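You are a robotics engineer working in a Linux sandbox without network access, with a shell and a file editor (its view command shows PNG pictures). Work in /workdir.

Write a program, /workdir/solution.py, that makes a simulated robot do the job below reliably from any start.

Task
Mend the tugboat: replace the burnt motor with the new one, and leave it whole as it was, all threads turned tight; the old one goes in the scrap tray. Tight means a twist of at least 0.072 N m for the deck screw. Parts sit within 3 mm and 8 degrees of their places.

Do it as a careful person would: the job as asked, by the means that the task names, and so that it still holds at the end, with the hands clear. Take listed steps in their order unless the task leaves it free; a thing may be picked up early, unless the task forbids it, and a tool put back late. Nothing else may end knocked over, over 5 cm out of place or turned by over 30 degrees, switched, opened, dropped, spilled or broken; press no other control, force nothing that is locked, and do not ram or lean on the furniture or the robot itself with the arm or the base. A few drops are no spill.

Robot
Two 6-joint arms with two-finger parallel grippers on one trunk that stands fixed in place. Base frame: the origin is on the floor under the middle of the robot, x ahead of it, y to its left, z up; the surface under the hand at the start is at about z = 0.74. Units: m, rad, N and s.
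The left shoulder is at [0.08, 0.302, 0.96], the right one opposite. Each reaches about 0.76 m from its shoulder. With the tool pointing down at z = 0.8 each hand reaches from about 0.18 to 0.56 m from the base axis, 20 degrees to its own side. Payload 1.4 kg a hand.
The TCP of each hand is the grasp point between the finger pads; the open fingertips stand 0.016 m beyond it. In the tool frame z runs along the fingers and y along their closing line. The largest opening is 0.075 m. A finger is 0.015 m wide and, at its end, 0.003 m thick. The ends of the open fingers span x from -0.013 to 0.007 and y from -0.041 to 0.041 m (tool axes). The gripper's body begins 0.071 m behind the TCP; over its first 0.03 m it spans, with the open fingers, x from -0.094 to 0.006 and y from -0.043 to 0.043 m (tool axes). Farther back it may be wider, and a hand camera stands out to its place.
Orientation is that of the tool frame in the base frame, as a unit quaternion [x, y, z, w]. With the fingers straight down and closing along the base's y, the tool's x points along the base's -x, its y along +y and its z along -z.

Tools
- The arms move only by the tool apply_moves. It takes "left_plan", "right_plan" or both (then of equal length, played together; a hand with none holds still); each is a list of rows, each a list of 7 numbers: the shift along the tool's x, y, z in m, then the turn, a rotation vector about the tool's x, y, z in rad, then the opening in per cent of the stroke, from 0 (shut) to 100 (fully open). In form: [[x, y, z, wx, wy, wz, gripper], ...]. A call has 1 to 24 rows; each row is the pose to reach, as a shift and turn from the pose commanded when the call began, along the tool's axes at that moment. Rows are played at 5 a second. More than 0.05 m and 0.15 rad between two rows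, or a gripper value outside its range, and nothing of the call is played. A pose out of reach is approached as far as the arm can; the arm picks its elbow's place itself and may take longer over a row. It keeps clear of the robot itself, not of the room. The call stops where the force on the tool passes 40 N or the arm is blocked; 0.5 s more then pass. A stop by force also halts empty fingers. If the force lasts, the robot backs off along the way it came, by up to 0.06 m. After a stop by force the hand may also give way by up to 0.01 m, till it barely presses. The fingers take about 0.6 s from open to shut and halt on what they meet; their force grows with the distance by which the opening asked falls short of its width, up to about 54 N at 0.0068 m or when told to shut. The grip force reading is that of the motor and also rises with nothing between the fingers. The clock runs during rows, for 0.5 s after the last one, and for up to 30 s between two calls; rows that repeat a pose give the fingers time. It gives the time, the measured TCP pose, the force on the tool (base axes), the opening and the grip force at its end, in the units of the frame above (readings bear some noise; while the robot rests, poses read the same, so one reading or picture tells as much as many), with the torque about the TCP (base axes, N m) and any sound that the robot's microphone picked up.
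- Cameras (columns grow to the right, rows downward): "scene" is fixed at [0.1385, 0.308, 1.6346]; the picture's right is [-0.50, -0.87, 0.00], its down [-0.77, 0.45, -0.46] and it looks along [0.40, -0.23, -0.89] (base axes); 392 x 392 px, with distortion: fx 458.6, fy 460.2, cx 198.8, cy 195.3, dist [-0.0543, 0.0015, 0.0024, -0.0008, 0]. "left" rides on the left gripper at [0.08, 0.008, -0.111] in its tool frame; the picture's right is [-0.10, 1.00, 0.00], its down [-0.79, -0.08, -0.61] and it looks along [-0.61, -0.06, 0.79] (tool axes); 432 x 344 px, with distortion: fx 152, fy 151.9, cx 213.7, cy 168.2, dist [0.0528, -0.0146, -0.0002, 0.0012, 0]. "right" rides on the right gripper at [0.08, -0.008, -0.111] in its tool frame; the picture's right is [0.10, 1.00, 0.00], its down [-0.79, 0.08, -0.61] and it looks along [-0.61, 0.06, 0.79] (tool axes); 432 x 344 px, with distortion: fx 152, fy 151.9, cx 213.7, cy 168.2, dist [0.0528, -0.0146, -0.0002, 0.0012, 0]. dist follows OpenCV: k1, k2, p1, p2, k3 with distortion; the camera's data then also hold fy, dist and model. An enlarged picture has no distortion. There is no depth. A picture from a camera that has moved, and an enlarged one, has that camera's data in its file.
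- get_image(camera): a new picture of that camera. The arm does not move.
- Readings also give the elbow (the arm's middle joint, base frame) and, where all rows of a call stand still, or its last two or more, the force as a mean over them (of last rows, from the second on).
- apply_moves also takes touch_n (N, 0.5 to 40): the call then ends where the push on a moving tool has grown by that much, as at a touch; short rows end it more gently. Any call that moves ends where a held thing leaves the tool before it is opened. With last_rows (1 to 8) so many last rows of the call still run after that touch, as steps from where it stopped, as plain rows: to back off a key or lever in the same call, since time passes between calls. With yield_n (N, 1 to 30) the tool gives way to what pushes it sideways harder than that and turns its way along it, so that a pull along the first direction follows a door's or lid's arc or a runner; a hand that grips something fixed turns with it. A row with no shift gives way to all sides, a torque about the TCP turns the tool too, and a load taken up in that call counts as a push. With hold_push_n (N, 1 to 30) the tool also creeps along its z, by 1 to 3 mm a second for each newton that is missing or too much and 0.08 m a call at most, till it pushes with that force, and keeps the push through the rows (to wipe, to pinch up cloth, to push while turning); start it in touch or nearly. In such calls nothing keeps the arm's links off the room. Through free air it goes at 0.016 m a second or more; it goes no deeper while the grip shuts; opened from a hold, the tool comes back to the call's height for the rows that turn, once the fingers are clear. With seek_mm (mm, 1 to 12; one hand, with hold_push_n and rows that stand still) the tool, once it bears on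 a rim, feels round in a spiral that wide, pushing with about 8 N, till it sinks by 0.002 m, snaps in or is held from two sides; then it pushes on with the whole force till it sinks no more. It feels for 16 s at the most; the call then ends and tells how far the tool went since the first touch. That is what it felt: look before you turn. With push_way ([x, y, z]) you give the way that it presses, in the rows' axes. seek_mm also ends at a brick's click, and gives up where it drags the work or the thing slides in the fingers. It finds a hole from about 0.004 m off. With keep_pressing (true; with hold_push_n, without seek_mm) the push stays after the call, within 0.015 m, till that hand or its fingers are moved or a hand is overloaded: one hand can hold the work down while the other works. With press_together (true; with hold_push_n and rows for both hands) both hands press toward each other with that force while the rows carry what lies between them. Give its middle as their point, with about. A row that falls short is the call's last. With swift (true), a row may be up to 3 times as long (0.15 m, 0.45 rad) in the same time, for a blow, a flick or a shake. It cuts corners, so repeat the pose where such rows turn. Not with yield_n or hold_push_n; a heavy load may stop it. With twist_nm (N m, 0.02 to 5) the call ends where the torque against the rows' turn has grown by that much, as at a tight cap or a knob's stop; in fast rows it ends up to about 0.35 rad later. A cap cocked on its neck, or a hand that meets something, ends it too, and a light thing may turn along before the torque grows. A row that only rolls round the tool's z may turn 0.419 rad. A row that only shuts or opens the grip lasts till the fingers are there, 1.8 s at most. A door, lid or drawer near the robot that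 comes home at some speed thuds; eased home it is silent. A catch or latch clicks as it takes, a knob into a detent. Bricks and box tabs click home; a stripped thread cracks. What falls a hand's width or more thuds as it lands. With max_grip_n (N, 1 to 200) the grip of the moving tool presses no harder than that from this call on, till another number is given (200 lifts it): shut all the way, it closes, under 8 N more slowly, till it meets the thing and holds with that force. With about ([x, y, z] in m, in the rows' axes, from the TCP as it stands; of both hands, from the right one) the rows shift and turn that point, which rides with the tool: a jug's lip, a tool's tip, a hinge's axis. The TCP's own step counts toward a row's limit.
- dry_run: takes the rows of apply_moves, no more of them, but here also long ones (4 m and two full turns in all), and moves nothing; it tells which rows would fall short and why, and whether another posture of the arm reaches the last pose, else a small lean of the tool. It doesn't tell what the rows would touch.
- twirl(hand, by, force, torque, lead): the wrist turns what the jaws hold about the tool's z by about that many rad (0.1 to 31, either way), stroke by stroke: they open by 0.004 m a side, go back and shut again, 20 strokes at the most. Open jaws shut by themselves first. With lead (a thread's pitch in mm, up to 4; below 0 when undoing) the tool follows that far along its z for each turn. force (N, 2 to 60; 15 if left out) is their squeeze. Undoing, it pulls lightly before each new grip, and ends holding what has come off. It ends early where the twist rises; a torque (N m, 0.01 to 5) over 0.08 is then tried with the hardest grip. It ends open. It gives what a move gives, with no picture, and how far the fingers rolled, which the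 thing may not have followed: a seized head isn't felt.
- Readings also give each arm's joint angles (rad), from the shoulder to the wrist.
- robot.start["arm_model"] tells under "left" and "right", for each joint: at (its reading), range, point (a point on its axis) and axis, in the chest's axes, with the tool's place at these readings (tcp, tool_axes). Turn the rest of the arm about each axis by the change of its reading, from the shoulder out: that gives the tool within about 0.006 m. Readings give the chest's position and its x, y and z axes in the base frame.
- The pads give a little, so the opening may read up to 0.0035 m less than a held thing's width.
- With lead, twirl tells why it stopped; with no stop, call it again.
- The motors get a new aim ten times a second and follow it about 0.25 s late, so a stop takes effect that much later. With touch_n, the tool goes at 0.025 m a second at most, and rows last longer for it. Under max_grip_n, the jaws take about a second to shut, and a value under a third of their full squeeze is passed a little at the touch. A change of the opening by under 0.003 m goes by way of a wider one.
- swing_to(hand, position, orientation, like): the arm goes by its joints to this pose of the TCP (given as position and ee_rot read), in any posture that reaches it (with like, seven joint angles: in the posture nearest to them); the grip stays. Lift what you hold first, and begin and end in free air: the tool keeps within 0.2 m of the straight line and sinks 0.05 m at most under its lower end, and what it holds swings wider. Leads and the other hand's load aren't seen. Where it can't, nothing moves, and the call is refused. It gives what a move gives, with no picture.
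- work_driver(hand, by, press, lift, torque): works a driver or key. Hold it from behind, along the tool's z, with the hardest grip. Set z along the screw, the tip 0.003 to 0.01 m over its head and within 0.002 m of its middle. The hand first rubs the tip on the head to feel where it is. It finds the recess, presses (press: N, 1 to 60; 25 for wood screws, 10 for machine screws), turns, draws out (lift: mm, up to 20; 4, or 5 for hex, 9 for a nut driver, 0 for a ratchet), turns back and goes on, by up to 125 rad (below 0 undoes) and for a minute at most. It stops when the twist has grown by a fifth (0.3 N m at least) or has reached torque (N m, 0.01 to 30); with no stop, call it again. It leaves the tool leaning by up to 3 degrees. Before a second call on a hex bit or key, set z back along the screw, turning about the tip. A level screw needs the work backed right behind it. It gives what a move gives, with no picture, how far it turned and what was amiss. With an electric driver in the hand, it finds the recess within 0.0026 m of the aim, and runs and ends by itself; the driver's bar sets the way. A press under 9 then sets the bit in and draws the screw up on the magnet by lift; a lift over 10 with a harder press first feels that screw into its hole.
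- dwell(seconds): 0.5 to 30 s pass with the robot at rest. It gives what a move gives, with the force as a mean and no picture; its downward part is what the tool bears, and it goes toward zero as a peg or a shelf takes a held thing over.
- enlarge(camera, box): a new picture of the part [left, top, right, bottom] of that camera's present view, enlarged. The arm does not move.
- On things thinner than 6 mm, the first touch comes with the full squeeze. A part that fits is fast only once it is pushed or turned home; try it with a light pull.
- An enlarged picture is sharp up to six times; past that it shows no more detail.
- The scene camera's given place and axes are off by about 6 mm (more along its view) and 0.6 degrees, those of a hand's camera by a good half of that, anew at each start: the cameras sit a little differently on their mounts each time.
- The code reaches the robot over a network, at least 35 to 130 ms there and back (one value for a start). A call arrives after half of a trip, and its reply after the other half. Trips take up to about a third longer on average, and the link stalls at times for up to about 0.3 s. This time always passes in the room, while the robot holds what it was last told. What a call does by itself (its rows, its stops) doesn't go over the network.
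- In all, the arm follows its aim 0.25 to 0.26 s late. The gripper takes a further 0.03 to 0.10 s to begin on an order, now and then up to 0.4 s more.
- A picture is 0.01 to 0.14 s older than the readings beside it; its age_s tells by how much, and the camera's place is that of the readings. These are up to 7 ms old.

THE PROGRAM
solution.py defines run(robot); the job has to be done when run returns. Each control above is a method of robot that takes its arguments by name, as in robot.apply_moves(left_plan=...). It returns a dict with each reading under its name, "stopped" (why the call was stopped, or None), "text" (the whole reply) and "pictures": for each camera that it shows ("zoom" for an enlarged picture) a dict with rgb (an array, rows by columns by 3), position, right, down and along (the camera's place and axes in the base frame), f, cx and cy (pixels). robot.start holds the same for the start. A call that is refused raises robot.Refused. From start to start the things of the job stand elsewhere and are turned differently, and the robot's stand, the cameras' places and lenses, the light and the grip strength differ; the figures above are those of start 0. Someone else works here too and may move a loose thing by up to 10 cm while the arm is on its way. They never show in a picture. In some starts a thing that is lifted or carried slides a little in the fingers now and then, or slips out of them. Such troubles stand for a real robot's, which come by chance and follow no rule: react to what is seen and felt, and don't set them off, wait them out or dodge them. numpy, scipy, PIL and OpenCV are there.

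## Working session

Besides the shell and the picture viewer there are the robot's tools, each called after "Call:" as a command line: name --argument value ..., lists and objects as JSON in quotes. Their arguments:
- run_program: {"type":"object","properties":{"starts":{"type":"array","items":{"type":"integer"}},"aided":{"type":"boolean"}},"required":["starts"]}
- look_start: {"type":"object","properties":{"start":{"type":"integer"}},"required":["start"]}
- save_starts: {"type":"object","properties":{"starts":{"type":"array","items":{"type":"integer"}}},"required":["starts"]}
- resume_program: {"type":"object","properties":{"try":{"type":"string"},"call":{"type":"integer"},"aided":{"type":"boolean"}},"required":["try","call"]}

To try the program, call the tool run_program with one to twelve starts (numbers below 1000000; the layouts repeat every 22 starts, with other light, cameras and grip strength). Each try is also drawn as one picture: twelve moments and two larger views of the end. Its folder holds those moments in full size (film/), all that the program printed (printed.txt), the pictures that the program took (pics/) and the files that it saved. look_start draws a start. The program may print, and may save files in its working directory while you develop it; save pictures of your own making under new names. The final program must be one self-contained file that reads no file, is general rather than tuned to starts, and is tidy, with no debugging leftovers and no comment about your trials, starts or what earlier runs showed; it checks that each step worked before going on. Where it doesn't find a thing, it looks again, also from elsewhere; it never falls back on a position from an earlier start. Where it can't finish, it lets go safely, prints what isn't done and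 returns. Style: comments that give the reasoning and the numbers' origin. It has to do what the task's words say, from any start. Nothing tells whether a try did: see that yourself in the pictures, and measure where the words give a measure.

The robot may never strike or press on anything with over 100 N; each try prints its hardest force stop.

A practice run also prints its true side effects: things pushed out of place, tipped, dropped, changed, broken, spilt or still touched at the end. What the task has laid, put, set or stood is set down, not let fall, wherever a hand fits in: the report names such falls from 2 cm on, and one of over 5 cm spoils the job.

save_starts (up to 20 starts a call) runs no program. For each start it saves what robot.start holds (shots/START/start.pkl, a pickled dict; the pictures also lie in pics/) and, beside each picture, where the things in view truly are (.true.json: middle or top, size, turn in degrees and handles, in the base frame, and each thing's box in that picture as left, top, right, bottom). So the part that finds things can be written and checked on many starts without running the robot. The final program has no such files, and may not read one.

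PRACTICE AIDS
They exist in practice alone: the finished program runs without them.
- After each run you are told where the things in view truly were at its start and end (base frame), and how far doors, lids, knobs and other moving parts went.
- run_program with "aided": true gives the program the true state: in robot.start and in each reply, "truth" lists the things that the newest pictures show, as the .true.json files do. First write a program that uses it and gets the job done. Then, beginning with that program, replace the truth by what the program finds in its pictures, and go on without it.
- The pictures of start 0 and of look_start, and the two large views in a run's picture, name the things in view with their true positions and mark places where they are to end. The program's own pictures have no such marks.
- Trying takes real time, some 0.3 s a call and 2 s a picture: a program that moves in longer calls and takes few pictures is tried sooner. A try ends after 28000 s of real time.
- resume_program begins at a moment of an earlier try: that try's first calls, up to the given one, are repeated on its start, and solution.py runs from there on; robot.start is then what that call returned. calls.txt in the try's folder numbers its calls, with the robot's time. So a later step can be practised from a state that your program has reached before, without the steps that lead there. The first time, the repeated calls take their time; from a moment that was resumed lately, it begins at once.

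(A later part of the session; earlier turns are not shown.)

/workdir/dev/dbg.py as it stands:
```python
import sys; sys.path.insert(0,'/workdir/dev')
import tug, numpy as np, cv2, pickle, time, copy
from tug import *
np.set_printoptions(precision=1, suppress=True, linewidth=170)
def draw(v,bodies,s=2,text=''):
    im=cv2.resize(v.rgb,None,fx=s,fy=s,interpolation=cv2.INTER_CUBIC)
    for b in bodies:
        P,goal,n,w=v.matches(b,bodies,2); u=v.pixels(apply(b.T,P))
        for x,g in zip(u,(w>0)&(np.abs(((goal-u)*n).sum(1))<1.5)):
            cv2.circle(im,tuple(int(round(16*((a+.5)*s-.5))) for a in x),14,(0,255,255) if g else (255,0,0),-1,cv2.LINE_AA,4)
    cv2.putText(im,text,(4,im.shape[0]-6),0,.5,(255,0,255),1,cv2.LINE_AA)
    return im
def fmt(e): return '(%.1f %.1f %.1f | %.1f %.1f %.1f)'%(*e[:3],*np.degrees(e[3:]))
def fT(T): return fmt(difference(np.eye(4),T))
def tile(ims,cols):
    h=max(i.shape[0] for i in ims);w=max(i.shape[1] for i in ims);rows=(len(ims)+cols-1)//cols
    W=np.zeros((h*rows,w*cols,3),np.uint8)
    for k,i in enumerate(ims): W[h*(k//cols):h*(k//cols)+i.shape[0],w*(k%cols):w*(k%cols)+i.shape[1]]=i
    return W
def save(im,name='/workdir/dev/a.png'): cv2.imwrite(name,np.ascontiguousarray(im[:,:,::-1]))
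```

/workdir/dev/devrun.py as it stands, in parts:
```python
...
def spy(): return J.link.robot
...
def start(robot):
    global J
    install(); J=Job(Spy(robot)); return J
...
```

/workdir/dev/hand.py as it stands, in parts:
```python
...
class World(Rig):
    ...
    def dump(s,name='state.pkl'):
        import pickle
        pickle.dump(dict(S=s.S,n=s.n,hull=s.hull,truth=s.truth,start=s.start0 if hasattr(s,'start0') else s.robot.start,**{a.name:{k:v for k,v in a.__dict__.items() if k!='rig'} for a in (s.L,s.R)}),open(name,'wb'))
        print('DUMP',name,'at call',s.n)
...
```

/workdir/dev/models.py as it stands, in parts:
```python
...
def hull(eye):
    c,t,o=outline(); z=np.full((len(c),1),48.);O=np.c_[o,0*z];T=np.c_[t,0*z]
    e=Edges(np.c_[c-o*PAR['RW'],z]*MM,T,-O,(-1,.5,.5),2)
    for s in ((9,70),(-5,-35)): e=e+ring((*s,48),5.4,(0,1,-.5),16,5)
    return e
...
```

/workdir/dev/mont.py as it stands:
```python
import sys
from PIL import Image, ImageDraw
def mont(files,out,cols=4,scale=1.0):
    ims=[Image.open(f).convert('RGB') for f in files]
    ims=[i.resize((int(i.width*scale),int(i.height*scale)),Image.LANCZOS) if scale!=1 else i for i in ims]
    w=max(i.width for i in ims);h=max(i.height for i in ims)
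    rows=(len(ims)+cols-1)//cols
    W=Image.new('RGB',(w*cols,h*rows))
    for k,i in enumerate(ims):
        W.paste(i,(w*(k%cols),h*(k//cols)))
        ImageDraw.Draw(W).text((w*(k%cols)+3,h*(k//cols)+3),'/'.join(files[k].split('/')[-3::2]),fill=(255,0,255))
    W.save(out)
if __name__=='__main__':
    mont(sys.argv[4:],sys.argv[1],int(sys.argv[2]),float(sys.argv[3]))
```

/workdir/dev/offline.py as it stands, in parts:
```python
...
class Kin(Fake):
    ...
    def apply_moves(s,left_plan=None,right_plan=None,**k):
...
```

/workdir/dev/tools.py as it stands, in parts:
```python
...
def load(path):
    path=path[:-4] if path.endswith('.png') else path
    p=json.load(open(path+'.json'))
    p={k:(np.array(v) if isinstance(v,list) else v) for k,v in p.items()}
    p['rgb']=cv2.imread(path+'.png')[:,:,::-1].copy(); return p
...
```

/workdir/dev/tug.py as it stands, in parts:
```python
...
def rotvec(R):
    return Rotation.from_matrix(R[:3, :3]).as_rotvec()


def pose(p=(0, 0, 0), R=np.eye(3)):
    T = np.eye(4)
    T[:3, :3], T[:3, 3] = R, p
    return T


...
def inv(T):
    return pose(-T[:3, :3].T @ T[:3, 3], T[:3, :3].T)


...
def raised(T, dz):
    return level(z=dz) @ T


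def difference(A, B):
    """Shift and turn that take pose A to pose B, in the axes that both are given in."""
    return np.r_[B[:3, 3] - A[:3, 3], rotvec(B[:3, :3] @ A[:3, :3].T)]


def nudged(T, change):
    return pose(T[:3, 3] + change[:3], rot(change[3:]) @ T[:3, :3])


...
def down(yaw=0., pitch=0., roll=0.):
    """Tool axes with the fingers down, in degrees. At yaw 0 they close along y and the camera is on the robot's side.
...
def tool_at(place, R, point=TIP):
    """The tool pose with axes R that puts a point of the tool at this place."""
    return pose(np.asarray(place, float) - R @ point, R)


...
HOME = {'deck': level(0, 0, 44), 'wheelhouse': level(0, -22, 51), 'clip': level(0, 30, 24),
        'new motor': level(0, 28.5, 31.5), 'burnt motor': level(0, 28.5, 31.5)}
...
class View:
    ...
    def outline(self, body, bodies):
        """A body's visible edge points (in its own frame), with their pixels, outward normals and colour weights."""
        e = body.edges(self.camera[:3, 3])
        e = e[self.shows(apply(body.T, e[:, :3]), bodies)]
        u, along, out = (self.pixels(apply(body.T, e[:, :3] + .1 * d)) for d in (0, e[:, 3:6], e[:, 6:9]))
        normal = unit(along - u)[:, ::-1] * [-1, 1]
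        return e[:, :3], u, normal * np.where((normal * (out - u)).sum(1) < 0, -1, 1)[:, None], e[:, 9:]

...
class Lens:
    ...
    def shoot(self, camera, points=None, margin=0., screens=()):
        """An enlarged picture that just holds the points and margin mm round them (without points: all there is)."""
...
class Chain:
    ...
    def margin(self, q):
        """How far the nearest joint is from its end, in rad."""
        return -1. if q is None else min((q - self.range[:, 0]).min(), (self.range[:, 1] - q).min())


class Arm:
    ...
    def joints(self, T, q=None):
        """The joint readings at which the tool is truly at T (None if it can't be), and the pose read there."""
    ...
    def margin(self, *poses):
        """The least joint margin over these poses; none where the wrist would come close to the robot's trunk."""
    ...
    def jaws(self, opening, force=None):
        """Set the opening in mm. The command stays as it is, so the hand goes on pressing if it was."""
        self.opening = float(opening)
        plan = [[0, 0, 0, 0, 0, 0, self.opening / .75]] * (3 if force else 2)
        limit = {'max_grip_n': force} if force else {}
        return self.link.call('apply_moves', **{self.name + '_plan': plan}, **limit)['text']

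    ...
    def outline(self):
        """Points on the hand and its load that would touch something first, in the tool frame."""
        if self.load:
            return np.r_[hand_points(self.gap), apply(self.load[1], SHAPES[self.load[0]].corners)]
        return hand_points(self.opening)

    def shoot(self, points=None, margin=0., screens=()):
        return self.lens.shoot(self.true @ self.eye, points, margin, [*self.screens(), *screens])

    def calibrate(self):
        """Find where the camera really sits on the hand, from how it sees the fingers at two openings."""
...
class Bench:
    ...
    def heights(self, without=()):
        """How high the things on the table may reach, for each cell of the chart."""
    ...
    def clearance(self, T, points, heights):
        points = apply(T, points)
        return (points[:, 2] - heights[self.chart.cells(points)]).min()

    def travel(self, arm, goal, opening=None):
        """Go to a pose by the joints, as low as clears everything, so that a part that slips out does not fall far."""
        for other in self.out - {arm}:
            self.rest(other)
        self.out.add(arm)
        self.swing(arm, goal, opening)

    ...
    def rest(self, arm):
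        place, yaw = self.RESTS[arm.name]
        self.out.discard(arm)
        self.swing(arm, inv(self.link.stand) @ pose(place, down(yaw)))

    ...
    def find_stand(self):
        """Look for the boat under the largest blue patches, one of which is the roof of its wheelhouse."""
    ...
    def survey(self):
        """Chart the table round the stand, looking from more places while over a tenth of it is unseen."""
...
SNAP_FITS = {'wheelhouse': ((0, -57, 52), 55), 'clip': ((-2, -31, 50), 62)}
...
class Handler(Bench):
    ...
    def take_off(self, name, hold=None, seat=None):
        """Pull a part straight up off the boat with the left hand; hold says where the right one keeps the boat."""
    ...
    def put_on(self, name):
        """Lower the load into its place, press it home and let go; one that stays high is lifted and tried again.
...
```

View /workdir/dev/a.png

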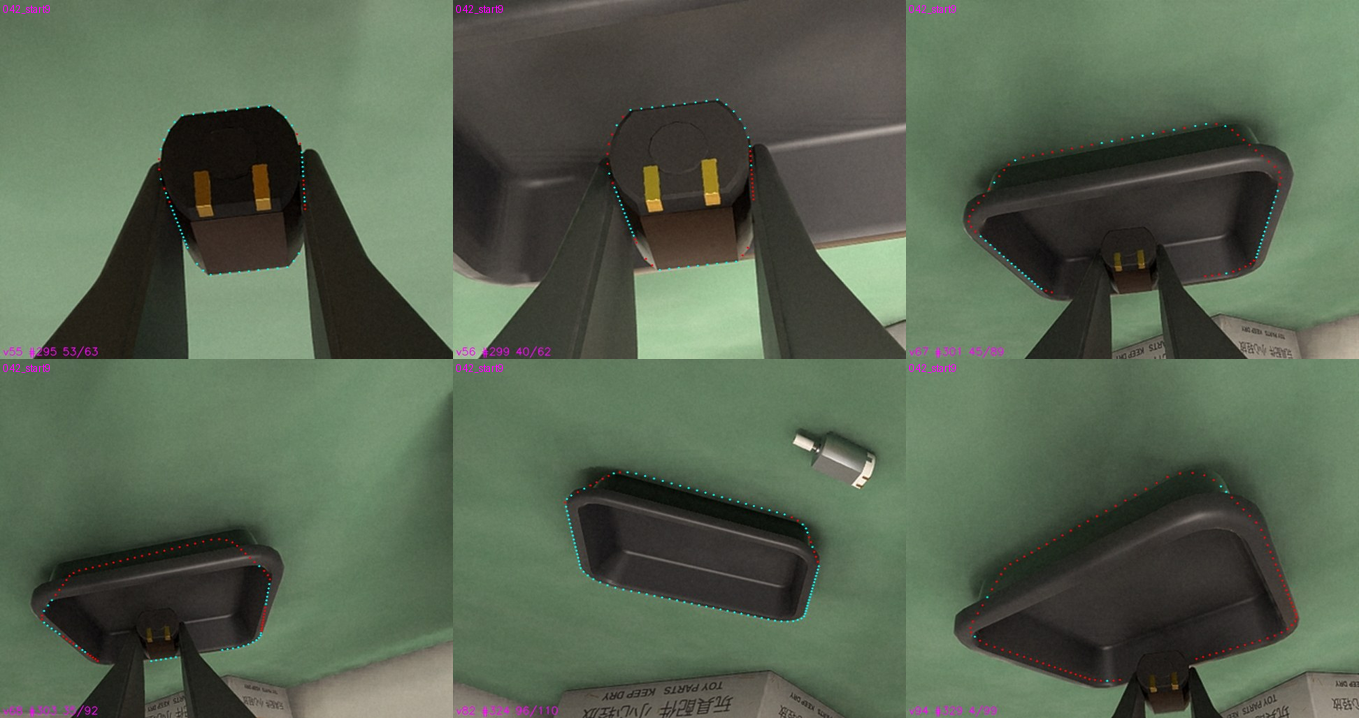

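```bash
cd /workdir/runs/042_start1; sed -n '/===== 5/,$p' log.txt | grep -vE "^      v|T@.*hull" | cut -c1-190 | awk '/===== 6/{p=1} 1' | grep -vE "T@.* (boat deck|deck screw|wheelhouse|scrap tray)" | head -150
```

```text
===== 5 take the clip off
#238 take_off clip ((-2, -31, 50), 62)
#238 .travel left (1.7 29.0 98.7 | -126.1 128.4 -0.1) 36
#240 .hold_boat (-2, -31, 50) 62
   #245 move right tip [ -2.7 -30.7  67. ] off (-0.2 0.7 1.7 | 0.2 -0.3 -0.1) F [0.  0.8 3.1] M [-0.06, 0.07, 0.03] gap 0.0 ff 38.9
   #246 move right tip [ -3.  -31.4  60. ] off (-0.5 0.0 -0.2 | 0.1 -0.2 -0.2) F [-1.2 -1.4  4.5] M [-0.11, 0.03, 0.07] gap 0.0 ff 39.3
   #247 move right tip [ -2.4 -31.   49.8] off (0.1 0.3 1.5 | 0.6 -0.4 -0.2) F [-4.1 -3.   4.7] M [-0.09, 0.09, 0.04] gap 0.0 ff 39.0
   #248 press(8,) right tip [ -3.  -31.9  47.6] off (-0.5 -0.5 -2.3 | 0.4 -0.3 -0.2) F [2.3 1.7 6.6] M [0.03, 0.08, 0.03] gap 0.0 ff 39.3
   #249 press(22, 8) right tip [ -3.4 -27.1  39. ] off (-0.5 4.1 -8.7 | 0.7 0.1 1.7) F [ -7.6 -10.6  23.6] M [0.05, -0.07, -0.14] gap 0.0 ff 39.5
   #252 move left tip [ 1.3 29.8 62.8] off (-0.0 0.0 0.6 | 0.1 0.2 -0.2) F [-5.8  0.2  2.5] M [-0.07, 0.08, -0.07] gap 36.4 ff 0.0
   #253 move left tip [ 2.2 29.6 58.4] off (0.9 -0.1 1.2 | 0.1 0.2 -0.1) F [0.1 0.  3.5] M [-0.04, 0.06, -0.06] gap 36.4 ff 0.0
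   #254 move left tip [ 1.4 28.9 33.5] off (0.1 -0.9 0.3 | 0.2 0.1 0.1) F [1.2 0.3 2.5] M [-0.08, 0.1, -0.09] gap 36.4 ff 0.1
   #255 jaws left tip [ 1.2 28.7 33.2] off (-0.1 -1.1 -0.0 | 0.4 0.2 0.1) F [-7.   1.4  1.5] M [-0.08, -0.04, -0.02] gap 26.5 ff 16.5
   #256 ! heard: pop
   #256 press(-8, -4) left tip [ 2.5 28.4 38.1] off (1.2 -1.3 4.9 | -0.1 -0.1 0.1) F [ 8.7 -1.  -2.7] M [0.06, 0.08, 0.02] gap 26.5 ff 16.1
#257 .release_boat
#258 ..rest right
#259 .check_load left
   load (-0.1 -2.0 25.3 | -125.7 126.0 2.4)
   T@259 motor clip [ 4. 32. 72.] yaw -90.0 tilt 0 [62. 81.]
#261 park left
#261 .travel left (81.9 82.0 60.3 | -125.7 126.0 2.4)
#262 .check_load left
   load (-0.0 -2.0 24.9 | -124.6 125.1 4.6)
   T@262 motor clip [65. 83. 27.] yaw -90.0 tilt 4 [17. 37.]
   #266 ! stopped in row 3 (left hand): the force on the tool passed its limit at 40 N (the readings are from after the stop); the commanded pose is now the measured one
   #266 move left tip [73.6 83.3 13.8] off (0.0 0.0 0.0 | 0.0 0.0 0.0) F [ 3.5 -0.6 -3.7] M [0.0, 0.09, -0.03] gap 26.5 ff 16.4
#266 .lay_down left (82.0 84.0 -0.0 | 0.0 0.0 0.0)
   #268 press(5, 5) left tip [76.8 84.6  3.1] off (-4.9 1.3 -5.0 | 0.1 1.1 0.2) F [ 3.8 -0.1 -2. ] M [-0.03, 0.05, 0.09] gap 26.5 ff 16.6
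   #269 press(5, 5) left tip [76.3 84.7 -0.1] off (-5.4 1.4 -3.2 | 0.0 1.1 0.1) F [-4.8 -0.5 -1.6] M [-0.06, 0.1, 0.04] gap 26.5 ff 16.2
   #270 press(5, 5) left tip [75.9 85.7 -3.1] off (-5.8 2.5 -3.0 | 0.1 1.3 0.2) F [12.8 -0.5  0.6] M [0.01, 0.15, 0.04] gap 26.5 ff 17.0
   #271 press(5, 5) left tip [77.  84.1 -3.6] off (-4.8 0.8 -0.5 | -0.0 0.9 0.2) F [3.6 0.2 7.2] M [-0.11, 0.19, 0.0] gap 26.5 ff 16.2
   #272 jaws left tip [78.6 83.7 -2.3] off (-3.3 0.4 0.8 | 0.1 0.5 0.1) F [-14.4   1.3   1.6] M [-0.09, -0.02, 0.01] gap 36.5 ff 0.1
SNAP 5 at call 273 pics 59 clock 495.3
   T@272 new motor [145.   2.   8.] yaw 5.0 tilt 0 [ 0. 15.]
   T@272 motor clip [91. 84.  9.] yaw -90.0 tilt 0 [ 0. 18.]
   T@272 burnt motor [-1. 32. 32.] yaw 89.0 tilt 0 [24. 39.]
===== 6 put the burnt motor in the scrap tray
#273 take_off burnt motor
#273 .travel left (-1.1 30.9 93.2 | -126.7 127.8 -0.0) 32
   #278 move left tip [-1.5 31.4 55.4] off (-0.3 0.3 -1.2 | -0.2 0.5 -0.1) F [-9.   1.7  1.3] M [0.01, 0.01, -0.06] gap 31.8 ff 0.0
   #279 move left tip [-2.5 30.6 51.8] off (-1.2 -0.5 0.1 | -0.3 0.7 -0.0) F [-5.   1.8  1.9] M [-0.01, 0.07, -0.04] gap 31.8 ff 0.0
   #282 move left tip [-2.1 30.2 56.6] off (-0.8 -0.5 -0.1 | -0.2 0.7 0.0) F [-1.7  1.8  1.8] M [0.0, 0.08, -0.07] gap 31.8 ff 0.1
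   #283 move left tip [-1.5 30.  52.3] off (-0.2 -0.6 0.6 | -0.3 0.6 -0.0) F [-0.4  0.4  2.4] M [0.03, 0.06, -0.06] gap 31.8 ff 0.0
   #284 move left tip [-2.  32.3 26.3] off (-0.8 1.6 -1.4 | -0.2 0.4 0.2) F [ 1.4 -0.4  1.7] M [0.04, 0.05, -0.01] gap 31.8 ff 0.0
   #285 jaws left tip [-1.2 31.7 26.2] off (0.0 1.0 -1.5 | -0.3 0.3 0.2) F [ 4.1 -0.6  2. ] M [0.0, 0.08, 0.01] gap 19.0 ff 26.9
#286 .release_boat
#286 .check_load left
   load (-0.2 5.4 11.2 | 127.5 -126.7 -0.8)
   T@286 burnt motor [ 0. 31. 69.] yaw 90.0 tilt 0 [61. 77.]
#288 scrap
#288 .fetch burnt motor
#288 ..park left
#288 ...travel left (-174.2 41.4 53.7 | 127.5 -126.7 -0.8)
#289 ...check_load left
   load (-0.1 5.3 11.4 | 127.6 -126.7 -1.1)
   T@289 burnt motor [-182.   42.   41.] yaw 90.0 tilt 1 [34. 49.]
   #293 move left tip [-175.9   39.3   39.3] off (-1.5 -2.0 1.0 | -0.2 0.5 -0.2) F [-4.8  0.9  0.8] M [-0.02, -0.1, -0.04] gap 19.0 ff 26.8
#293 ...lay_down left (-174.0 36.0 7.5 | 0.0 0.0 0.0)
   #295 press(5, 5) left tip [-176.5   41.9    3.5] off (-2.1 0.6 -0.9 | -0.1 0.4 0.2) F [ 1.2 -0.1 -1.5] M [-0.11, -0.04, 0.08] gap 19.0 ff 26.7
   #296 press(5, 5) left tip [-176.4   42.2    3.5] off (-2.0 0.9 0.0 | -0.1 0.4 0.1) F [0.  0.  0.7] M [-0.06, -0.04, 0.06] gap 19.0 ff 26.8
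   #297 jaws left tip [-176.8   41.8    3.2] off (-2.4 0.4 -0.3 | 0.2 0.5 -0.0) F [0.5 0.8 1. ] M [-0.08, 0.0, 0.05] gap 31.9 ff 0.0
#298 ..pick_up burnt motor left Grip(place [ 0.   3.5 -2. ] (-0.0 11.2 11.4 | 110.4 110.4 -29.6) w19.3 skew0)
#298 ...travel left (-176.1 48.1 54.9 | 110.3 110.5 -29.5) 32
   #303 move left tip [-178.    38.1   37.4] off (-1.2 1.2 -0.6 | 0.2 0.2 -0.4) F [-0.1  1.8  2.8] M [0.08, 0.04, -0.06] gap 31.9 ff 0.1
   #304 move left tip [-176.9   36.6   28.5] off (-0.2 -0.3 -1.5 | 0.2 0.1 -0.3) F [-2.6  0.1  2.8] M [0.12, 0.06, -0.05] gap 31.9 ff 0.1
   #306 move left tip [-176.1   34.3   21.1] off (0.8 -1.9 1.2 | -0.0 0.1 -0.4) F [1.3 1.1 1.5] M [0.06, 0.11, 0.07] gap 31.9 ff 0.0
   #307 move left tip [-178.7   37.2    6. ] off (-1.8 1.0 0.2 | -0.1 0.3 -0.1) F [ 1.1 -0.9  1.7] M [0.07, 0.1, 0.03] gap 31.9 ff 0.1
   #308 jaws left tip [-177.7   35.8    6.1] off (-0.9 -0.4 0.2 | -0.1 -0.0 -0.3) F [3.7 1.7 2.8] M [0.09, 0.12, 0.01] gap 18.8 ff 21.4
#309 ...check_load left
   load (0.3 11.4 11.8 | 110.4 109.2 -30.5)
   T@309 burnt motor [-176.   40.   43.] yaw 90.0 tilt 0 [35. 51.]
#310 .travel left (50.2 -212.6 63.3 | 64.5 136.5 -17.8)
#312 .check_load left
   load (-0.1 11.3 11.7 | 109.4 109.4 -30.1)
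   T@312 burnt motor [  58. -218.   53.] yaw 129.0 tilt 2 [45. 62.]
#315 .lay_down left (58.7 -218.6 10.3 | 0.0 0.0 40.0)
   #317 press(5, 5) left tip [  55.7 -213.6    8.6] off (-0.9 2.4 -1.0 | 0.1 0.7 0.3) F [-9.1  5.7  5.2] M [0.03, 0.01, 0.04] gap 18.8 ff 21.4
   #318 press(5, 5) left tip [  55.1 -214.3    9.1] off (-1.4 1.8 0.6 | 0.1 0.6 0.2) F [-0.8  1.6  5.9] M [0.02, 0.16, -0.04] gap 18.8 ff 20.9
   #319 jaws left tip [  54.9 -214.2    9.2] off (-1.7 1.9 0.6 | -0.1 0.6 0.2) F [ 9.4 -6.1  0.3] M [0.07, 0.16, -0.01] gap 31.8 ff 0.7
SNAP 6 at call 320 pics 74 clock 573.2
   T@319 new motor [145.   2.   8.] yaw 5.0 tilt 0 [ 0. 15.]
   T@288 motor clip [91. 84.  9.] yaw -90.0 tilt 0 [ 0. 18.]
   T@319 burnt motor [  56. -210.   12.] yaw 130.0 tilt 0 [ 4. 19.]
===== 7 put the new motor in
#320 fetch new motor
#320 .pick_up new motor left Grip(place [ 0.  0. -2.] (2.0 -7.5 11.4 | -125.6 96.4 33.7) w19.3 skew15)
#320 ..travel left (133.1 -0.7 54.9 | -26.0 148.0 7.0) 46
   #324 move left tip [138.3   1.5  35.7] off (-2.1 0.6 -0.8 | 0.3 0.5 -0.0) F [-13.5   4.1   1.2] M [0.03, 0.11, -0.06] gap 45.8 ff 0.1
   #325 move left tip [143.3  -0.1  28.4] off (2.8 -0.9 -0.1 | 0.1 -0.2 -0.1) F [-14.8   4.    1.2] M [-0.01, -0.03, -0.05] gap 45.8 ff 0.0
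   #327 move left tip [139.7   3.7  16.8] off (-1.7 0.7 -1.2 | 0.3 0.4 0.1) F [ 2.7 -2.2  1.9] M [0.02, 0.11, -0.04] gap 45.8 ff 0.1
   #328 move left tip [140.2   4.6   3.4] off (-1.2 1.5 -0.6 | 0.4 0.6 0.2) F [11.4 -3.4  3.2] M [-0.09, 0.2, -0.13] gap 45.7 ff 0.0
   #329 jaws left tip [146.9   4.6   5.5] off (5.1 1.4 1.3 | 0.1 -1.1 0.4) F [13.1 -3.2  1.4] M [0.02, 0.17, -0.05] gap 19.0 ff 21.5
#330 ..check_load left
   load (-0.4 -1.1 13.1 | -110.6 109.7 28.6)
   T@330 new motor [139.   1.  49.] yaw 21.0 tilt 1 [42. 57.]
#331 .park left
#331 ..travel left (17.6 162.9 55.6 | -110.6 109.7 28.6)
#332 ..check_load left
   load (-0.5 -0.4 12.7 | -108.9 108.9 30.2)
   T@332 new motor [ 20. 164.  42.] yaw 90.0 tilt 2 [34. 51.]
   #336 move left tip [ 16.3 170.   38.8] off (-1.4 -1.7 -3.2 | -0.4 0.6 -0.3) F [-6.6  0.6  1.5] M [-0.09, 0.08, -0.03] gap 18.8 ff 21.6
#336 ..lay_down left (18.0 164.0 7.5 | 0.0 0.0 0.0)
   #338 press(5, 5) left tip [ 17.1 172.2   6. ] off (-0.5 0.4 -0.4 | -0.2 0.4 -0.1) F [-7.7  1.7  6.1] M [-0.07, -0.05, -0.06] gap 18.8 ff 22.0
   #339 jaws left tip [ 14.2 171.5   4.4] off (-3.4 -0.2 -2.0 | -0.3 0.9 -0.1) F [2.2 0.  3.7] M [-0.05, 0.07, -0.07] gap 45.8 ff 0.1
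#340 .pick_up new motor left Grip(place [ 0.   3.5 -4. ] (0.0 3.5 11.5 | 127.3 -127.3 -0.0) w19.3 skew0)
#340 ..travel left (17.4 167.9 55.0 | 127.2 -127.4 -0.0) 32
   #344 move left tip [ 16.1 166.3  33.3] off (-1.2 0.3 -1.2 | 0.4 0.2 -0.2) F [0.7 0.9 1.9] M [-0.04, 0.04, -0.05] gap 31.8 ff 0.1
   #345 move left tip [ 18.  165.1  26.4] off (0.7 -0.9 -0.2 | 0.4 0.2 -0.4) F [0.3 0.2 1.8] M [-0.03, 0.06, 0.03] gap 31.8 ff 0.1
   #347 move left tip [ 17.4 168.2  16.7] off (-0.0 1.4 -0.2 | 0.3 0.3 -0.0) F [ 1.9 -0.6  2.5] M [-0.03, 0.03, -0.04] gap 31.8 ff 0.0
   #348 move left tip [ 17.4 167.5   3.3] off (-0.1 0.7 0.3 | 0.4 0.3 0.3) F [-1.4  0.7  4. ] M [-0.02, 0.06, -0.07] gap 31.8 ff 0.1
   #349 jaws left tip [ 17.6 167.2   2.6] off (0.1 0.4 -0.3 | 0.4 0.3 0.2) F [-9.7 -1.   3. ] M [0.01, -0.08, 0.02] gap 19.0 ff 26.8
#350 ..check_load left
   load (0.0 3.4 11.0 | -126.9 126.6 1.0)
   T@350 new motor [ 18. 166.  43.] yaw 90.0 tilt 0 [36. 51.]
#351 put_on new motor
#351 .travel left (-0.7 31.0 87.7 | -127.3 126.1 1.1)
#353 .check_load left
   load (0.0 3.4 10.9 | -126.6 126.7 0.8)
   T@353 new motor [-2. 31. 75.] yaw 90.0 tilt 1 [67. 83.]
   #357 move left tip [-1.4 30.8 43.3] off (-0.4 -0.0 -1.8 | -0.0 0.1 0.0) F [ 3.2 -1.6 -0.2] M [-0.01, 0.07, 0.05] gap 19.0 ff 27.0
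   #358 move left tip [-0.8 29.8 42.1] off (0.2 -1.1 2.0 | -0.1 -0.2 -0.0) F [-0.9  1.2  3.2] M [0.01, 0.05, 0.07] gap 19.0 ff 27.0
   #359 move left tip [-2. 31. 33.] off (-0.9 0.1 -1.1 | 0.0 0.3 -0.2) F [-8.5  1.8  1.7] M [-0.01, 0.06, 0.01] gap 19.0 ff 27.0
   #360 move left tip [-0.8 30.6 27.4] off (0.1 -0.2 0.3 | -0.0 -0.1 -0.3) F [-0.3  0.1  3.4] M [0.02, 0.05, 0.02] gap 19.0 ff 27.0
   #360 NOTE down new motor left tip [-0.8 30.6 27.4] off (0.1 -0.2 0.3 | -0.0 -0.1 -0.3) F [-0.3  0.1  3.4] M [0.02, 0.05, 0.02] gap 19.0 ff 27.0
   #361 press(4, 0) left tip [-1.  31.7 26.8] off (-0.0 0.8 -0.7 | 0.0 0.0 -0.2) F [-7.6  1.2  0.4] M [-0.05, -0.04, -0.01] gap 19.0 ff 27.4
   #362 press(8, 4) left tip [-1.7 30.7 26.4] off (-0.6 -0.2 -0.3 | 0.3 0.4 -0.3) F [-7.9  2.4  3.3] M [-0.08, 0.03, -0.02] gap 19.0 ff 26.5
   #363 press(2, 8) left tip [-0.8 31.8 27.2] off (0.3 0.9 0.8 | 0.0 0.2 -0.1) F [-6.3  0.6  0.5] M [0.01, -0.01, 0.01] gap 19.0 ff 26.9
#364 .check_load left
   load (0.0 3.4 10.7 | -126.4 126.3 1.3)
   T@364 new motor [ 0. 33. 32.] yaw 89.0 tilt 1 [24. 40.]
   #365 NOTE pressed new motor (0.1 0.7 0.5 | -0.6 0.2 -0.2) left tip [-0.8 31.6 27.4] off (0.3 0.9 0.8 | 0.0 0.2 -0.1) F [-6.3  0.6  0.5] M [0.01, -0.01, 0.01] gap 19.0 ff 26.9
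   T@364 new motor [ 0. 33. 32.] yaw 89.0 tilt 1 [24. 40.]
   #366 jaws left tip [-2.2 31.8 26.1] off (-1.1 1.1 -0.5 | 0.0 0.5 -0.2) F [-4.2 -0.2 -0.5] M [-0.01, 0.03, 0.0] gap 31.9 ff 0.0
   #369 NOTE seat new motor (-0.2 -0.5 0.0 | -3.3 -0.9 -0.1) left tip [-0.7 30.7 67. ] off (0.1 -0.3 0.6 | -0.0 -0.1 -0.4) F [ 1.2  0.6 -4.1] M [-0.01, -0.05, 0.02] gap 31.9 ff 0.1
   T@368 new motor [ 0. 33. 32.] yaw 89.0 tilt 0 [24. 39.]
SNAP 7 at call 369 pics 92 clock 631.4
   T@368 new motor [ 0. 33. 32.] yaw 89.0 tilt 0 [24. 39.]
   T@367 motor clip [91. 84.  9.] yaw -90.0 tilt 0 [ 0. 18.]
   T@320 burnt motor [  56. -210.   12.] yaw 130.0 tilt 0 [ 4. 19.]
===== 8 put the clip on
#369 fetch clip
#369 .pick_up clip left Grip(place [0 0 9] (0.0 0.0 24.5 | 127.3 -127.3 -0.0) w26.4 skew0)
#369 ..travel left (76.8 84.8 60.5 | 127.5 -127.0 0.0) 36
#372 ..find clip
Traceback (most recent call last):
  File "/workdir/dev/devrun.py", line 86, in steps
    print('=====',k,text); f(); snapshot(k)
                           ~^^
  File "/workdir/dev/tug.py", line 1551, in <lambda>
```

```bash
cd /workdir/runs/042_start1; sed -n '/^#261 park/,/^#266 .lay_down/p' log.txt | cut -c1-200; head -5 calls.txt; sed -n '259,268p' calls.txt | cut -c1-400; ls film pics | head -40
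```

```text
#261 park left
#261 .travel left (81.9 82.0 60.3 | -125.7 126.0 2.4)
#262 .check_load left
      v55 75/97 cam (-0.0 -0.0 0.0 | 0.0 -0.0 -0.0) body (-0.0 0.1 24.9 | 124.6 -125.1 -4.6)
   load (-0.0 -2.0 24.9 | -124.6 125.1 4.6)
   T@262 tugboat hull [-1. -1. 35.] yaw -90.0 tilt 0 [ 8. 63.]
   T@262 motor clip [65. 83. 27.] yaw -90.0 tilt 4 [17. 37.]
      v56 25/61 18/141 cam (0.6 0.3 1.1 | 0.0 -0.2 0.0) body (-0.8 -1.0 0.2 | 0.0 -0.0 -0.1)
      v57 44/57 87/141 cam (-15.9 0.3 -15.0 | 0.0 3.3 -0.2) body (-1.3 -1.1 0.2 | 0.0 -0.0 -0.5)
   #266 ! stopped in row 3 (left hand): the force on the tool passed its limit at 40 N (the readings are from after the stop); the commanded pose is now the measured one
   #266 move left tip [73.6 83.3 13.8] off (0.0 0.0 0.0 | 0.0 0.0 0.0) F [ 3.5 -0.6 -3.7] M [0.0, 0.09, -0.03] gap 26.5 ff 16.4
#266 .lay_down left (82.0 84.0 -0.0 | 0.0 0.0 0.0)
1 2.8 s apply_moves
2 5.0 s apply_moves
3 5.1 s enlarge
4 5.2 s enlarge
5 6.8 s enlarge
259 479.6 s apply_moves
260 479.7 s enlarge
261 479.9 s enlarge
262 483.1 s apply_moves
263 483.2 s enlarge
264 483.2 s enlarge
265 484.3 s enlarge
266 486.8 s apply_moves
267 488.8 s apply_moves
268 489.5 s apply_moves
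film:
00_0s.png
01_24s.png
02_63s.png
03_89s.png
04_112s.png
05_144s.png
06_210s.png
07_262s.png
08_329s.png
09_408s.png
10_569s.png
11_638s.png

pics:
000_left.json
000_left.png
000_right.json
000_right.png
000_scene.json
000_scene.png
004_zoom.json
004_zoom.png
005_zoom.json
005_zoom.png
006_zoom.json
006_zoom.png
007_zoom.json
007_zoom.png
010_zoom.json
010_zoom.png
012_zoom.json
012_zoom.png
014_zoom.json
014_zoom.png
017_zoom.json
017_zoom.png
018_zoom.json
018_zoom.png
019_zoom.json
```

```bash
cd /workdir/runs/042_start1; ls pics | sed -n '/^25[89]/,/^28/p' | head -30; python3 - <<'EOF'
import json,glob
for n in (260,261,263,264,265):
    for f in glob.glob(f'pics/{n}_*.json'):
        d=json.load(open(f)); print(f,{k:d[k] for k in d if k in('position','along','age_s')})
EOF
python3 ../../dev/mont.py ../../dev/a.png 3 0.75 v055.jpg v056.jpg v057.jpg
```

```text
pics/261_zoom.json {'position': [0.3927, 0.2012, 0.9307], 'along': [0.8723, -0.0783, -0.4825], 'age_s': 0.035}
```

View /workdir/dev/a.png

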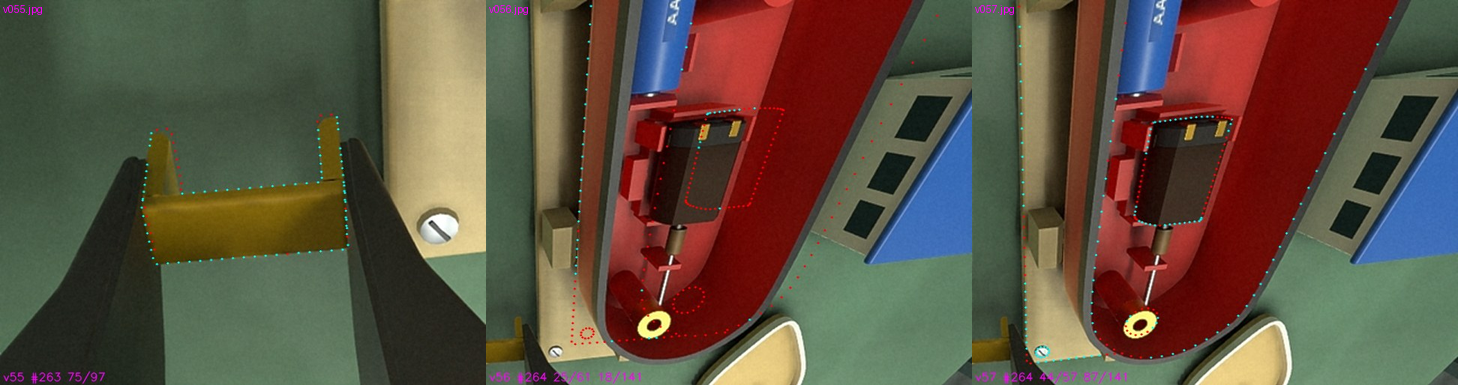

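```bash
cd /workdir; cat > solution.py <<'EOF'
import numpy as np
def show(r):
    print(r['clock'], r['left_position'], r['left_ee_rot'], r['left_joint angles'], r['left_force'], r['left_elbow'], [ (t['name'],t['centre']) for t in r.get('truth',[]) if 'clip' in t['name']])
def run(robot):
    print(robot.start['text'][:1500]); show(robot.start)
    for k in range(3):
        show(robot.dwell(seconds=1)); r=robot.get_image(camera='left'); print([(t['name'],t['centre'],t['tilt']) for t in r['truth'] if 'clip' in t['name']])
EOF
```

```text
(no output)
```

Call:
resume_program --try "042_start1" --call 262 --aided true

```text
start 1: the program ran to its end; ended at 488 s after 6 calls; force stops 0; side effects: tug clip is still touched; picture: runs/043_start1/film.png
truly, at the start (base frame, m): tugboat hull middle [0.515, 0.176, 0.775], turned -90.0 degrees; new motor middle [0.66, 0.178, 0.748], turned 5.0 degrees; boat deck middle [0.515, 0.176, 0.805], turned -90.0 degrees; wheelhouse middle [0.515, 0.154, 0.808], turned -90.0 degrees; scrap tray top [0.574, -0.04, 0.744], turned 73.0 degrees; cross screwdriver middle [0.408, 0.034, 0.755], turned -80.0 degrees; scrap tray middle [0.574, -0.04, 0.752], turned 73.0 degrees; screw tray middle [0.625, 0.38, 0.746], turned -90.0 degrees
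truly, at the end (base frame, m): tugboat hull middle [0.514, 0.175, 0.775], turned -90.0 degrees; new motor middle [0.66, 0.178, 0.748], turned 5.0 degrees; boat deck middle [0.437, 0.368, 0.761], turned -91.0 degrees; blue cell middle [0.53, 0.157, 0.769], turned -90.0 degrees; motor clip middle [0.59, 0.259, 0.779], turned -90.0 degrees; deck screw middle [0.448, 0.438, 0.746], turned 51.0 degrees; deck screw middle [0.43, 0.332, 0.745], turned 54.0 degrees; wheelhouse middle [0.421, 0.213, 0.756], turned -90.0 degrees; burnt motor middle [0.514, 0.208, 0.772], turned 89.0 degrees; scrap tray top [0.574, -0.04, 0.744], turned 73.0 degrees; screw tray middle [0.625, 0.38, 0.746], turned -90.0 degrees; tugboat leaflet middle [0.817, 0.107, 0.873], turned -88.0 degrees; cross screwdriver middle [0.408, 0.034, 0.755], turned -80.0 degrees; scrap tray middle [0.574, -0.04, 0.752], turned 73.0 degrees
clock: 483.1
left_position: [0.5996, 0.2585, 0.7979]
left_ee_rot: [0.711, -0.702, 0.005, -0.042]
left_force: [-5.3, -0.6, -1.0]
left_torque: [-0.07, -0.03, 0.08]
left_finger_gap: 0.0265
left_finger_force: 16.5
left_joint angles: [0.012, 1.257, 0.0, 0.562, 1.258, 1.625, 1.595]
left_elbow: [0.3311, 0.2969, 1.0421]
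right_position: [0.2644, -0.3008, 0.9812]
right_ee_rot: [-0.012, 1.0, -0.006, 0.008]
right_force: [0.1, 0.3, -0.9]
right_torque: [0.03, -0.06, -0.04]
right_finger_gap: 0.0
right_finger_force: 39.2
right_joint angles: [0.01, -0.105, 0.0, 1.916, 1.314, 1.583, -0.016]
right_elbow: [0.052, -0.2999, 1.2231]
left joints allow a turn about the tool's z of: [0.175, -0.349]
chest position: [-0.0003, -0.0001, 0.9599]
chest axes: [[1.0, 0.0, 0.0], [0.0, 1.0, 0.0], [0.0, 0.0, 1.0]]
483.1 [0.5996, 0.2585, 0.7979] [0.711, -0.702, 0.005, -0.042] [0.012, 1.257, 0.0, 0.562, 1.258, 1.625, 1.595] [-5.3, -0.6, -1.0] [0.3311, 0.2969, 1.0421] []
484.7 [0.5997, 0.2586, 0.7978] [0.711, -0.702, 0.003, -0.043] [0.014, 1.257, 0.0, 0.564, 1.257, 1.628, 1.595] [-1.1, 0.2, -2.8] [0.3309, 0.296, 1.0419] []
[('motor clip', [0.59, 0.259, 0.778], 2)]
486.3 [0.5998, 0.2586, 0.798] [0.711, -0.702, 0.004, -0.044] [0.014, 1.255, 0.0, 0.564, 1.257, 1.628, 1.595] [-0.8, 0.3, -1.8] [0.3309, 0.296, 1.0419] [('motor clip', [0.59, 0.259, 0.778])]
[('motor clip', [0.59, 0.259, 0.778], 2)]
487.9 [0.6, 0.2586, 0.7982] [0.711, -0.702, 0.004, -0.044] [0.014, 1.255, 0.0, 0.562, 1.257, 1.628, 1.595] [1.0, -0.5, -2.2] [0.3309, 0.296, 1.0419] [('motor clip', [0.59, 0.259, 0.779])]
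[('motor clip', [0.59, 0.259, 0.779], 2)]
```

```bash
cd /workdir; cat > solution.py <<'EOF'
import numpy as np
def run(robot):
    for k in range(22):
        r=robot.get_image(camera='left'); p=r['pictures']['left']
        print(r.get('clock'),r.get('left_position'),np.round(p['position'],4),p.get('age_s'),[(t['centre'],t['tilt']) for t in r['truth'] if 'clip' in t['name']])
EOF
```

```text
(no output)
```

Call:
resume_program --try "042_start1" --call 262 --aided true

```text
start 1: the program ran to its end; ended at 484 s after 22 calls; force stops 0; side effects: tug clip is still touched; picture: runs/044_start1/film.png
truly, at the start (base frame, m): tugboat hull middle [0.515, 0.176, 0.775], turned -90.0 degrees; new motor middle [0.66, 0.178, 0.748], turned 5.0 degrees; boat deck middle [0.515, 0.176, 0.805], turned -90.0 degrees; wheelhouse middle [0.515, 0.154, 0.808], turned -90.0 degrees; scrap tray top [0.574, -0.04, 0.744], turned 73.0 degrees; cross screwdriver middle [0.408, 0.034, 0.755], turned -80.0 degrees; scrap tray middle [0.574, -0.04, 0.752], turned 73.0 degrees; screw tray middle [0.625, 0.38, 0.746], turned -90.0 degrees
truly, at the end (base frame, m): tugboat hull middle [0.514, 0.175, 0.775], turned -90.0 degrees; new motor middle [0.66, 0.178, 0.748], turned 5.0 degrees; boat deck middle [0.437, 0.368, 0.761], turned -91.0 degrees; blue cell middle [0.53, 0.157, 0.769], turned -90.0 degrees; motor clip middle [0.59, 0.259, 0.778], turned -90.0 degrees; deck screw middle [0.448, 0.438, 0.746], turned 51.0 degrees; deck screw middle [0.43, 0.332, 0.745], turned 54.0 degrees; wheelhouse middle [0.421, 0.213, 0.756], turned -90.0 degrees; burnt motor middle [0.514, 0.208, 0.772], turned 89.0 degrees; scrap tray top [0.574,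 -0.04, 0.744], turned 73.0 degrees; screw tray middle [0.625, 0.38, 0.746], turned -90.0 degrees; tugboat leaflet middle [0.817, 0.107, 0.873], turned -88.0 degrees; cross screwdriver middle [0.408, 0.034, 0.755], turned -80.0 degrees; scrap tray middle [0.574, -0.04, 0.752], turned 73.0 degrees
None None [0.5853 0.1715 0.9029] 0.053 [([0.58, 0.259, 0.767], 4)]
None None [0.5849 0.1715 0.9023] 0.046 [([0.58, 0.259, 0.768], 3)]
None None [0.5848 0.1715 0.9021] 0.03 [([0.581, 0.259, 0.768], 3)]
None None [0.5848 0.1715 0.902 ] 0.046 [([0.582, 0.259, 0.77], 3)]
None None [0.5848 0.1715 0.902 ] 0.029 [([0.583, 0.259, 0.771], 3)]
None None [0.5848 0.1715 0.902 ] 0.036 [([0.584, 0.259, 0.772], 3)]
None None [0.5848 0.1715 0.902 ] 0.043 [([0.585, 0.259, 0.773], 3)]
None None [0.5848 0.1715 0.9019] 0.026 [([0.586, 0.259, 0.774], 3)]
None None [0.5848 0.1715 0.9019] 0.042 [([0.587, 0.259, 0.775], 2)]
None None [0.5848 0.1715 0.9019] 0.026 [([0.588, 0.259, 0.776], 2)]
None None [0.5855 0.1714 0.9027] 0.042 [([0.589, 0.259, 0.777], 2)]
None None [0.5858 0.1714 0.9031] 0.026 [([0.59, 0.259, 0.778], 2)]
None None [0.5855 0.1714 0.9032] 0.042 [([0.59, 0.259, 0.778], 2)]
None None [0.5855 0.1714 0.9032] 0.025 [([0.59, 0.259, 0.778], 2)]
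None None [0.5855 0.1714 0.9032] 0.032 [([0.59, 0.259, 0.778], 2)]
None None [0.5855 0.1714 0.9032] 0.049 [([0.59, 0.259, 0.778], 2)]
None None [0.5855 0.1714 0.9032] 0.032 [([0.59, 0.259, 0.778], 2)]
None None [0.5855 0.1714 0.9032] 0.039 [([0.59, 0.259, 0.778], 2)]
None None [0.5856 0.1714 0.9033] 0.045 [([0.59, 0.259, 0.778], 2)]
None None [0.5856 0.1714 0.9033] 0.028 [([0.59, 0.259, 0.778], 2)]
None None [0.5856 0.1714 0.9033] 0.045 [([0.59, 0.259, 0.778], 2)]
None None [0.5856 0.1714 0.9033] 0.052 [([0.59, 0.259, 0.778], 2)]
```

```bash
cd /workdir; cat > solution.py <<'EOF'
import sys; sys.path.insert(0,'/workdir/dev')
from dbg import *
def run(robot):
    r=robot.dwell(seconds=.5)
    def read(r): return pose(1000*np.array(r['left_position']),Rotation.from_quat(r['left_ee_rot']).as_matrix())
    cmd=read(r); R=cmd[:3,:3]
    def sample(r,n=4):
        p=read(r)[:3,3]; out=[]
        for k in range(n):
            i=robot.get_image(camera='left'); t=[t for t in i['truth'] if 'clip' in t['name']][0]
            out.append(str((1000*np.array(t['centre'])-p).round().astype(int).tolist())+str(t['tilt']))
            if k<n-1:
                t0=time.process_time()
                while time.process_time()-t0<.3: pass
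        print('read',p,'q',np.round(r['left_joint angles'],2).tolist(),'F',r['left_force'],r['stopped'],' '.join(out))
    sample(r,1)
    for p,n in [((599,258,815),6),((515,205,815),6),((599,258,815),20),((515,258,815),6),((560,258,815),4),((580,258,815),2),((599,258,815),2),((609,258,815),2),((599,258,815),2),((560,258,815),4),((440,258,830),6),((560,258,830),6),((400,258,900),8),((570,258,830),6)]:
        T=pose(p,R); rows=[inv(cmd)@nudged(cmd,difference(cmd,T)*min(1,k/n)) for k in range(1,n+3)]
        r=robot.apply_moves(left_plan=[[*(X[:3,3]/1000).tolist(),*rotvec(X).tolist(),0] for X in rows]); cmd=read(r) if r['stopped'] else T
        print(p,n,end=' '); sample(r)
EOF
```

```text
(no output)
```

Call:
resume_program --try "042_start1" --call 261 --aided true

```text
start 1: the program ran to its end; ended at 526 s after 72 calls; force stops 1, the hardest at 40 N; side effects: tug clip is still touched; picture: runs/045_start1/film.png
truly, at the start (base frame, m): tugboat hull middle [0.515, 0.176, 0.775], turned -90.0 degrees; new motor middle [0.66, 0.178, 0.748], turned 5.0 degrees; boat deck middle [0.515, 0.176, 0.805], turned -90.0 degrees; wheelhouse middle [0.515, 0.154, 0.808], turned -90.0 degrees; scrap tray top [0.574, -0.04, 0.744], turned 73.0 degrees; cross screwdriver middle [0.408, 0.034, 0.755], turned -80.0 degrees; scrap tray middle [0.574, -0.04, 0.752], turned 73.0 degrees; screw tray middle [0.625, 0.38, 0.746], turned -90.0 degrees
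truly, at the end (base frame, m): tugboat hull middle [0.514, 0.175, 0.775], turned -90.0 degrees; new motor middle [0.66, 0.178, 0.748], turned 5.0 degrees; boat deck middle [0.437, 0.368, 0.761], turned -91.0 degrees; blue cell middle [0.53, 0.157, 0.769], turned -90.0 degrees; motor clip middle [0.573, 0.261, 0.819], turned -89.0 degrees; deck screw middle [0.43, 0.332, 0.745], turned 54.0 degrees; wheelhouse middle [0.421, 0.213, 0.756], turned -90.0 degrees; burnt motor middle [0.514, 0.208, 0.772], turned 89.0 degrees; scrap tray top [0.574, -0.04, 0.744], turned 73.0 degrees; screw tray middle [0.625, 0.38, 0.746], turned -90.0 degrees; tugboat leaflet middle [0.817, 0.107, 0.873], turned -88.0 degrees; cross screwdriver middle [0.408, 0.034, 0.755], turned -80.0 degrees; scrap tray middle [0.574, -0.04, 0.752], turned 73.0 degrees
58, 815) 6 read [598.8 260.4 816.2] q [-0.0, 1.22, 0.0, 0.58, 1.27, 1.59, 1.6] F [-12.3, 0.2, 0.6] None [-21, 0, -33]3 [-14, 0, -25]1 [-8, 0, -17]1 [-8, 0, -17]1
(515, 205, 815) 6 read [512.2 206.5 816.4] q [0.12, 0.78, 0.0, 1.41, 0.9, 1.59, 1.7] F [10.3, -0.6, -1.9] None [2, 2, -15]0 [-4, 2, -19]1 [-4, 2, -19]1 [-4, 2, -19]1
(599, 258, 815) 20 read [600.3 259.7 817.8] q [-0.0, 1.22, 0.0, 0.56, 1.28, 1.59, 1.6] F [-12.0, -0.3, 0.7] None [-10, -1, -21]0 [-8, -1, -18]1 [-8, -1, -18]1 [-8, -1, -18]1
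(515, 258, 815) 6 read [512.9 260.5 815.5] q [-0.0, 0.76, 0.0, 1.43, 0.88, 1.59, 1.6] F [8.9, -0.3, -1.4] None [13, 0, -6]2 [2, 0, -16]0 [-3, 0, -18]0 [-3, 0, -18]0
(560, 258, 815) 4 read [561.  259.8 819.5] q [-0.0, 0.95, 0.0, 1.09, 1.03, 1.59, 1.6] F [-11.5, -0.3, 0.6] None [-2, 0, -18]1 [-2, 0, -18]1 [-2, 0, -18]1 [-2, 0, -18]1
(580, 258, 815) 2 read [580.3 260.1 820.6] q [-0.0, 1.05, 0.0, 0.88, 1.13, 1.59, 1.6] F [-13.1, -1.4, -0.1] None [-2, 1, -18]1 [-3, 1, -18]1 [-3, 1, -18]1 [-3, 1, -18]1
(599, 258, 815) 2 read [600.3 261.2 819.1] q [-0.0, 1.22, 0.0, 0.56, 1.28, 1.59, 1.59] F [-11.9, -1.1, 0.9] None [-21, 0, -33]3 [-14, 0, -25]1 [-8, 0, -18]1 [-8, 0, -18]1
(609, 258, 815) 2 read [612.  260.8 801.7] q [-0.0, 1.3, 0.0, 0.47, 1.27, 1.59, 1.6] F [0.1, -0.2, -2.9] stopped in row 3 (left hand): the force on the tool passed its limit at 40 N (the readings are from after the stop); the commanded pose is now the measured one [-14, 0, -20]2 [-5, 0, -11]4 [2, 0, -4]6 [-5, 0, -14]4
(599, 258, 815) 2 read [600.7 259.4 817.4] q [-0.0, 1.19, 0.0, 0.62, 1.24, 1.59, 1.59] F [14.8, 0.0, -0.7] None [-7, 2, -20]1 [-7, 2, -20]1 [-7, 2, -20]1 [-7, 2, -20]1
(560, 258, 815) 4 read [563.3 259.6 816.3] q [-0.0, 0.95, 0.0, 1.1, 1.0, 1.59, 1.59] F [12.2, 0.0, -2.2] None [-3, 1, -20]1 [-4, 1, -20]1 [-4, 1, -20]1 [-4, 1, -20]1
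(440, 258, 830) 6 read [442.  260.5 826.9] q [-0.0, 0.48, 0.0, 1.87, 0.71, 1.59, 1.59] F [7.4, -1.1, -2.0] None [-2, 0, -18]1 [-2, 0, -18]1 [-2, 0, -18]1 [-2, 0, -18]1
(560, 258, 830) 6 read [564.  259.1 834.8] q [-0.0, 0.91, 0.0, 1.09, 1.03, 1.58, 1.59] F [-11.1, 0.1, -0.4] None [-2, 2, -18]2 [-2, 2, -18]2 [-2, 2, -18]2 [-2, 2, -18]2
(400, 258, 900) 8 read [401.9 259.1 898.9] q [-0.0, 0.22, 0.0, 1.91, 0.91, 1.58, 1.59] F [7.4, 0.1, -0.2] None [-1, 1, -18]2 [-1, 1, -18]2 [-1, 1, -18]2 [-1, 1, -18]2
(570, 258, 830) 6 read [575.1 258.7 837.6] q [0.0, 0.96, 0.0, 0.98, 1.08, 1.58, 1.59] F [-5.0, -0.2, 1.2] None [-2, 2, -19]3 [-2, 2, -19]3 [-2, 2, -19]3 [-2, 2, -19]3
```

```bash
cd /workdir; cat > solution.py <<'EOF'
import sys; sys.path.insert(0,'/workdir/dev')
import devrun as D
from dbg import *
def run(robot):
    J=D.start(robot); arm=J.left
    for a in (J.right,arm): J.rest(a)
    J.find_stand(); arm.calibrate(); J.right.calibrate(); J.survey()
    J.take_off('wheelhouse',SNAP_FITS['wheelhouse'])
    rng=np.random.default_rng(1); data=[]; S=J.link.stand
    def sample(tag):
        arm.jaws(0); arm.shoot(); t=D.spy().truth['wheelhouse'][0]
        data.append((tag,arm.q,arm.read,arm.sides.copy(),1000*np.array(t['centre']),t['yaw'],t['tilt'],S@arm.true))
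    sample('start')
    n=0
    while n<44:
        p=np.r_[rng.uniform(330,660),rng.uniform(-150,400),rng.uniform(870,900)]; way=np.degrees(np.arctan2(p[1]-300,p[0]-60))
        T=inv(S)@tool_at(p,down(way+rng.uniform(-95,95),rng.uniform(-15,45)))
        q=arm.joints(T)[0]
        if arm.margin(T)<.15 or q[2]<.7 or q[2]>1.9 or J.clearance(T,arm.outline(),J.heights())<20: continue
        try: J.travel(arm,T)
        except Failed: continue
        n+=1; sample(n)
    pickle.dump((data,arm.chain,S,arm.errors,arm.load),open('err.pkl','wb'))
    J.travel(arm,raised(J.hull@HOME['wheelhouse'],45)@inv(arm.load[1])); J.put_on('wheelhouse')
EOF
```

```text
(no output)
```

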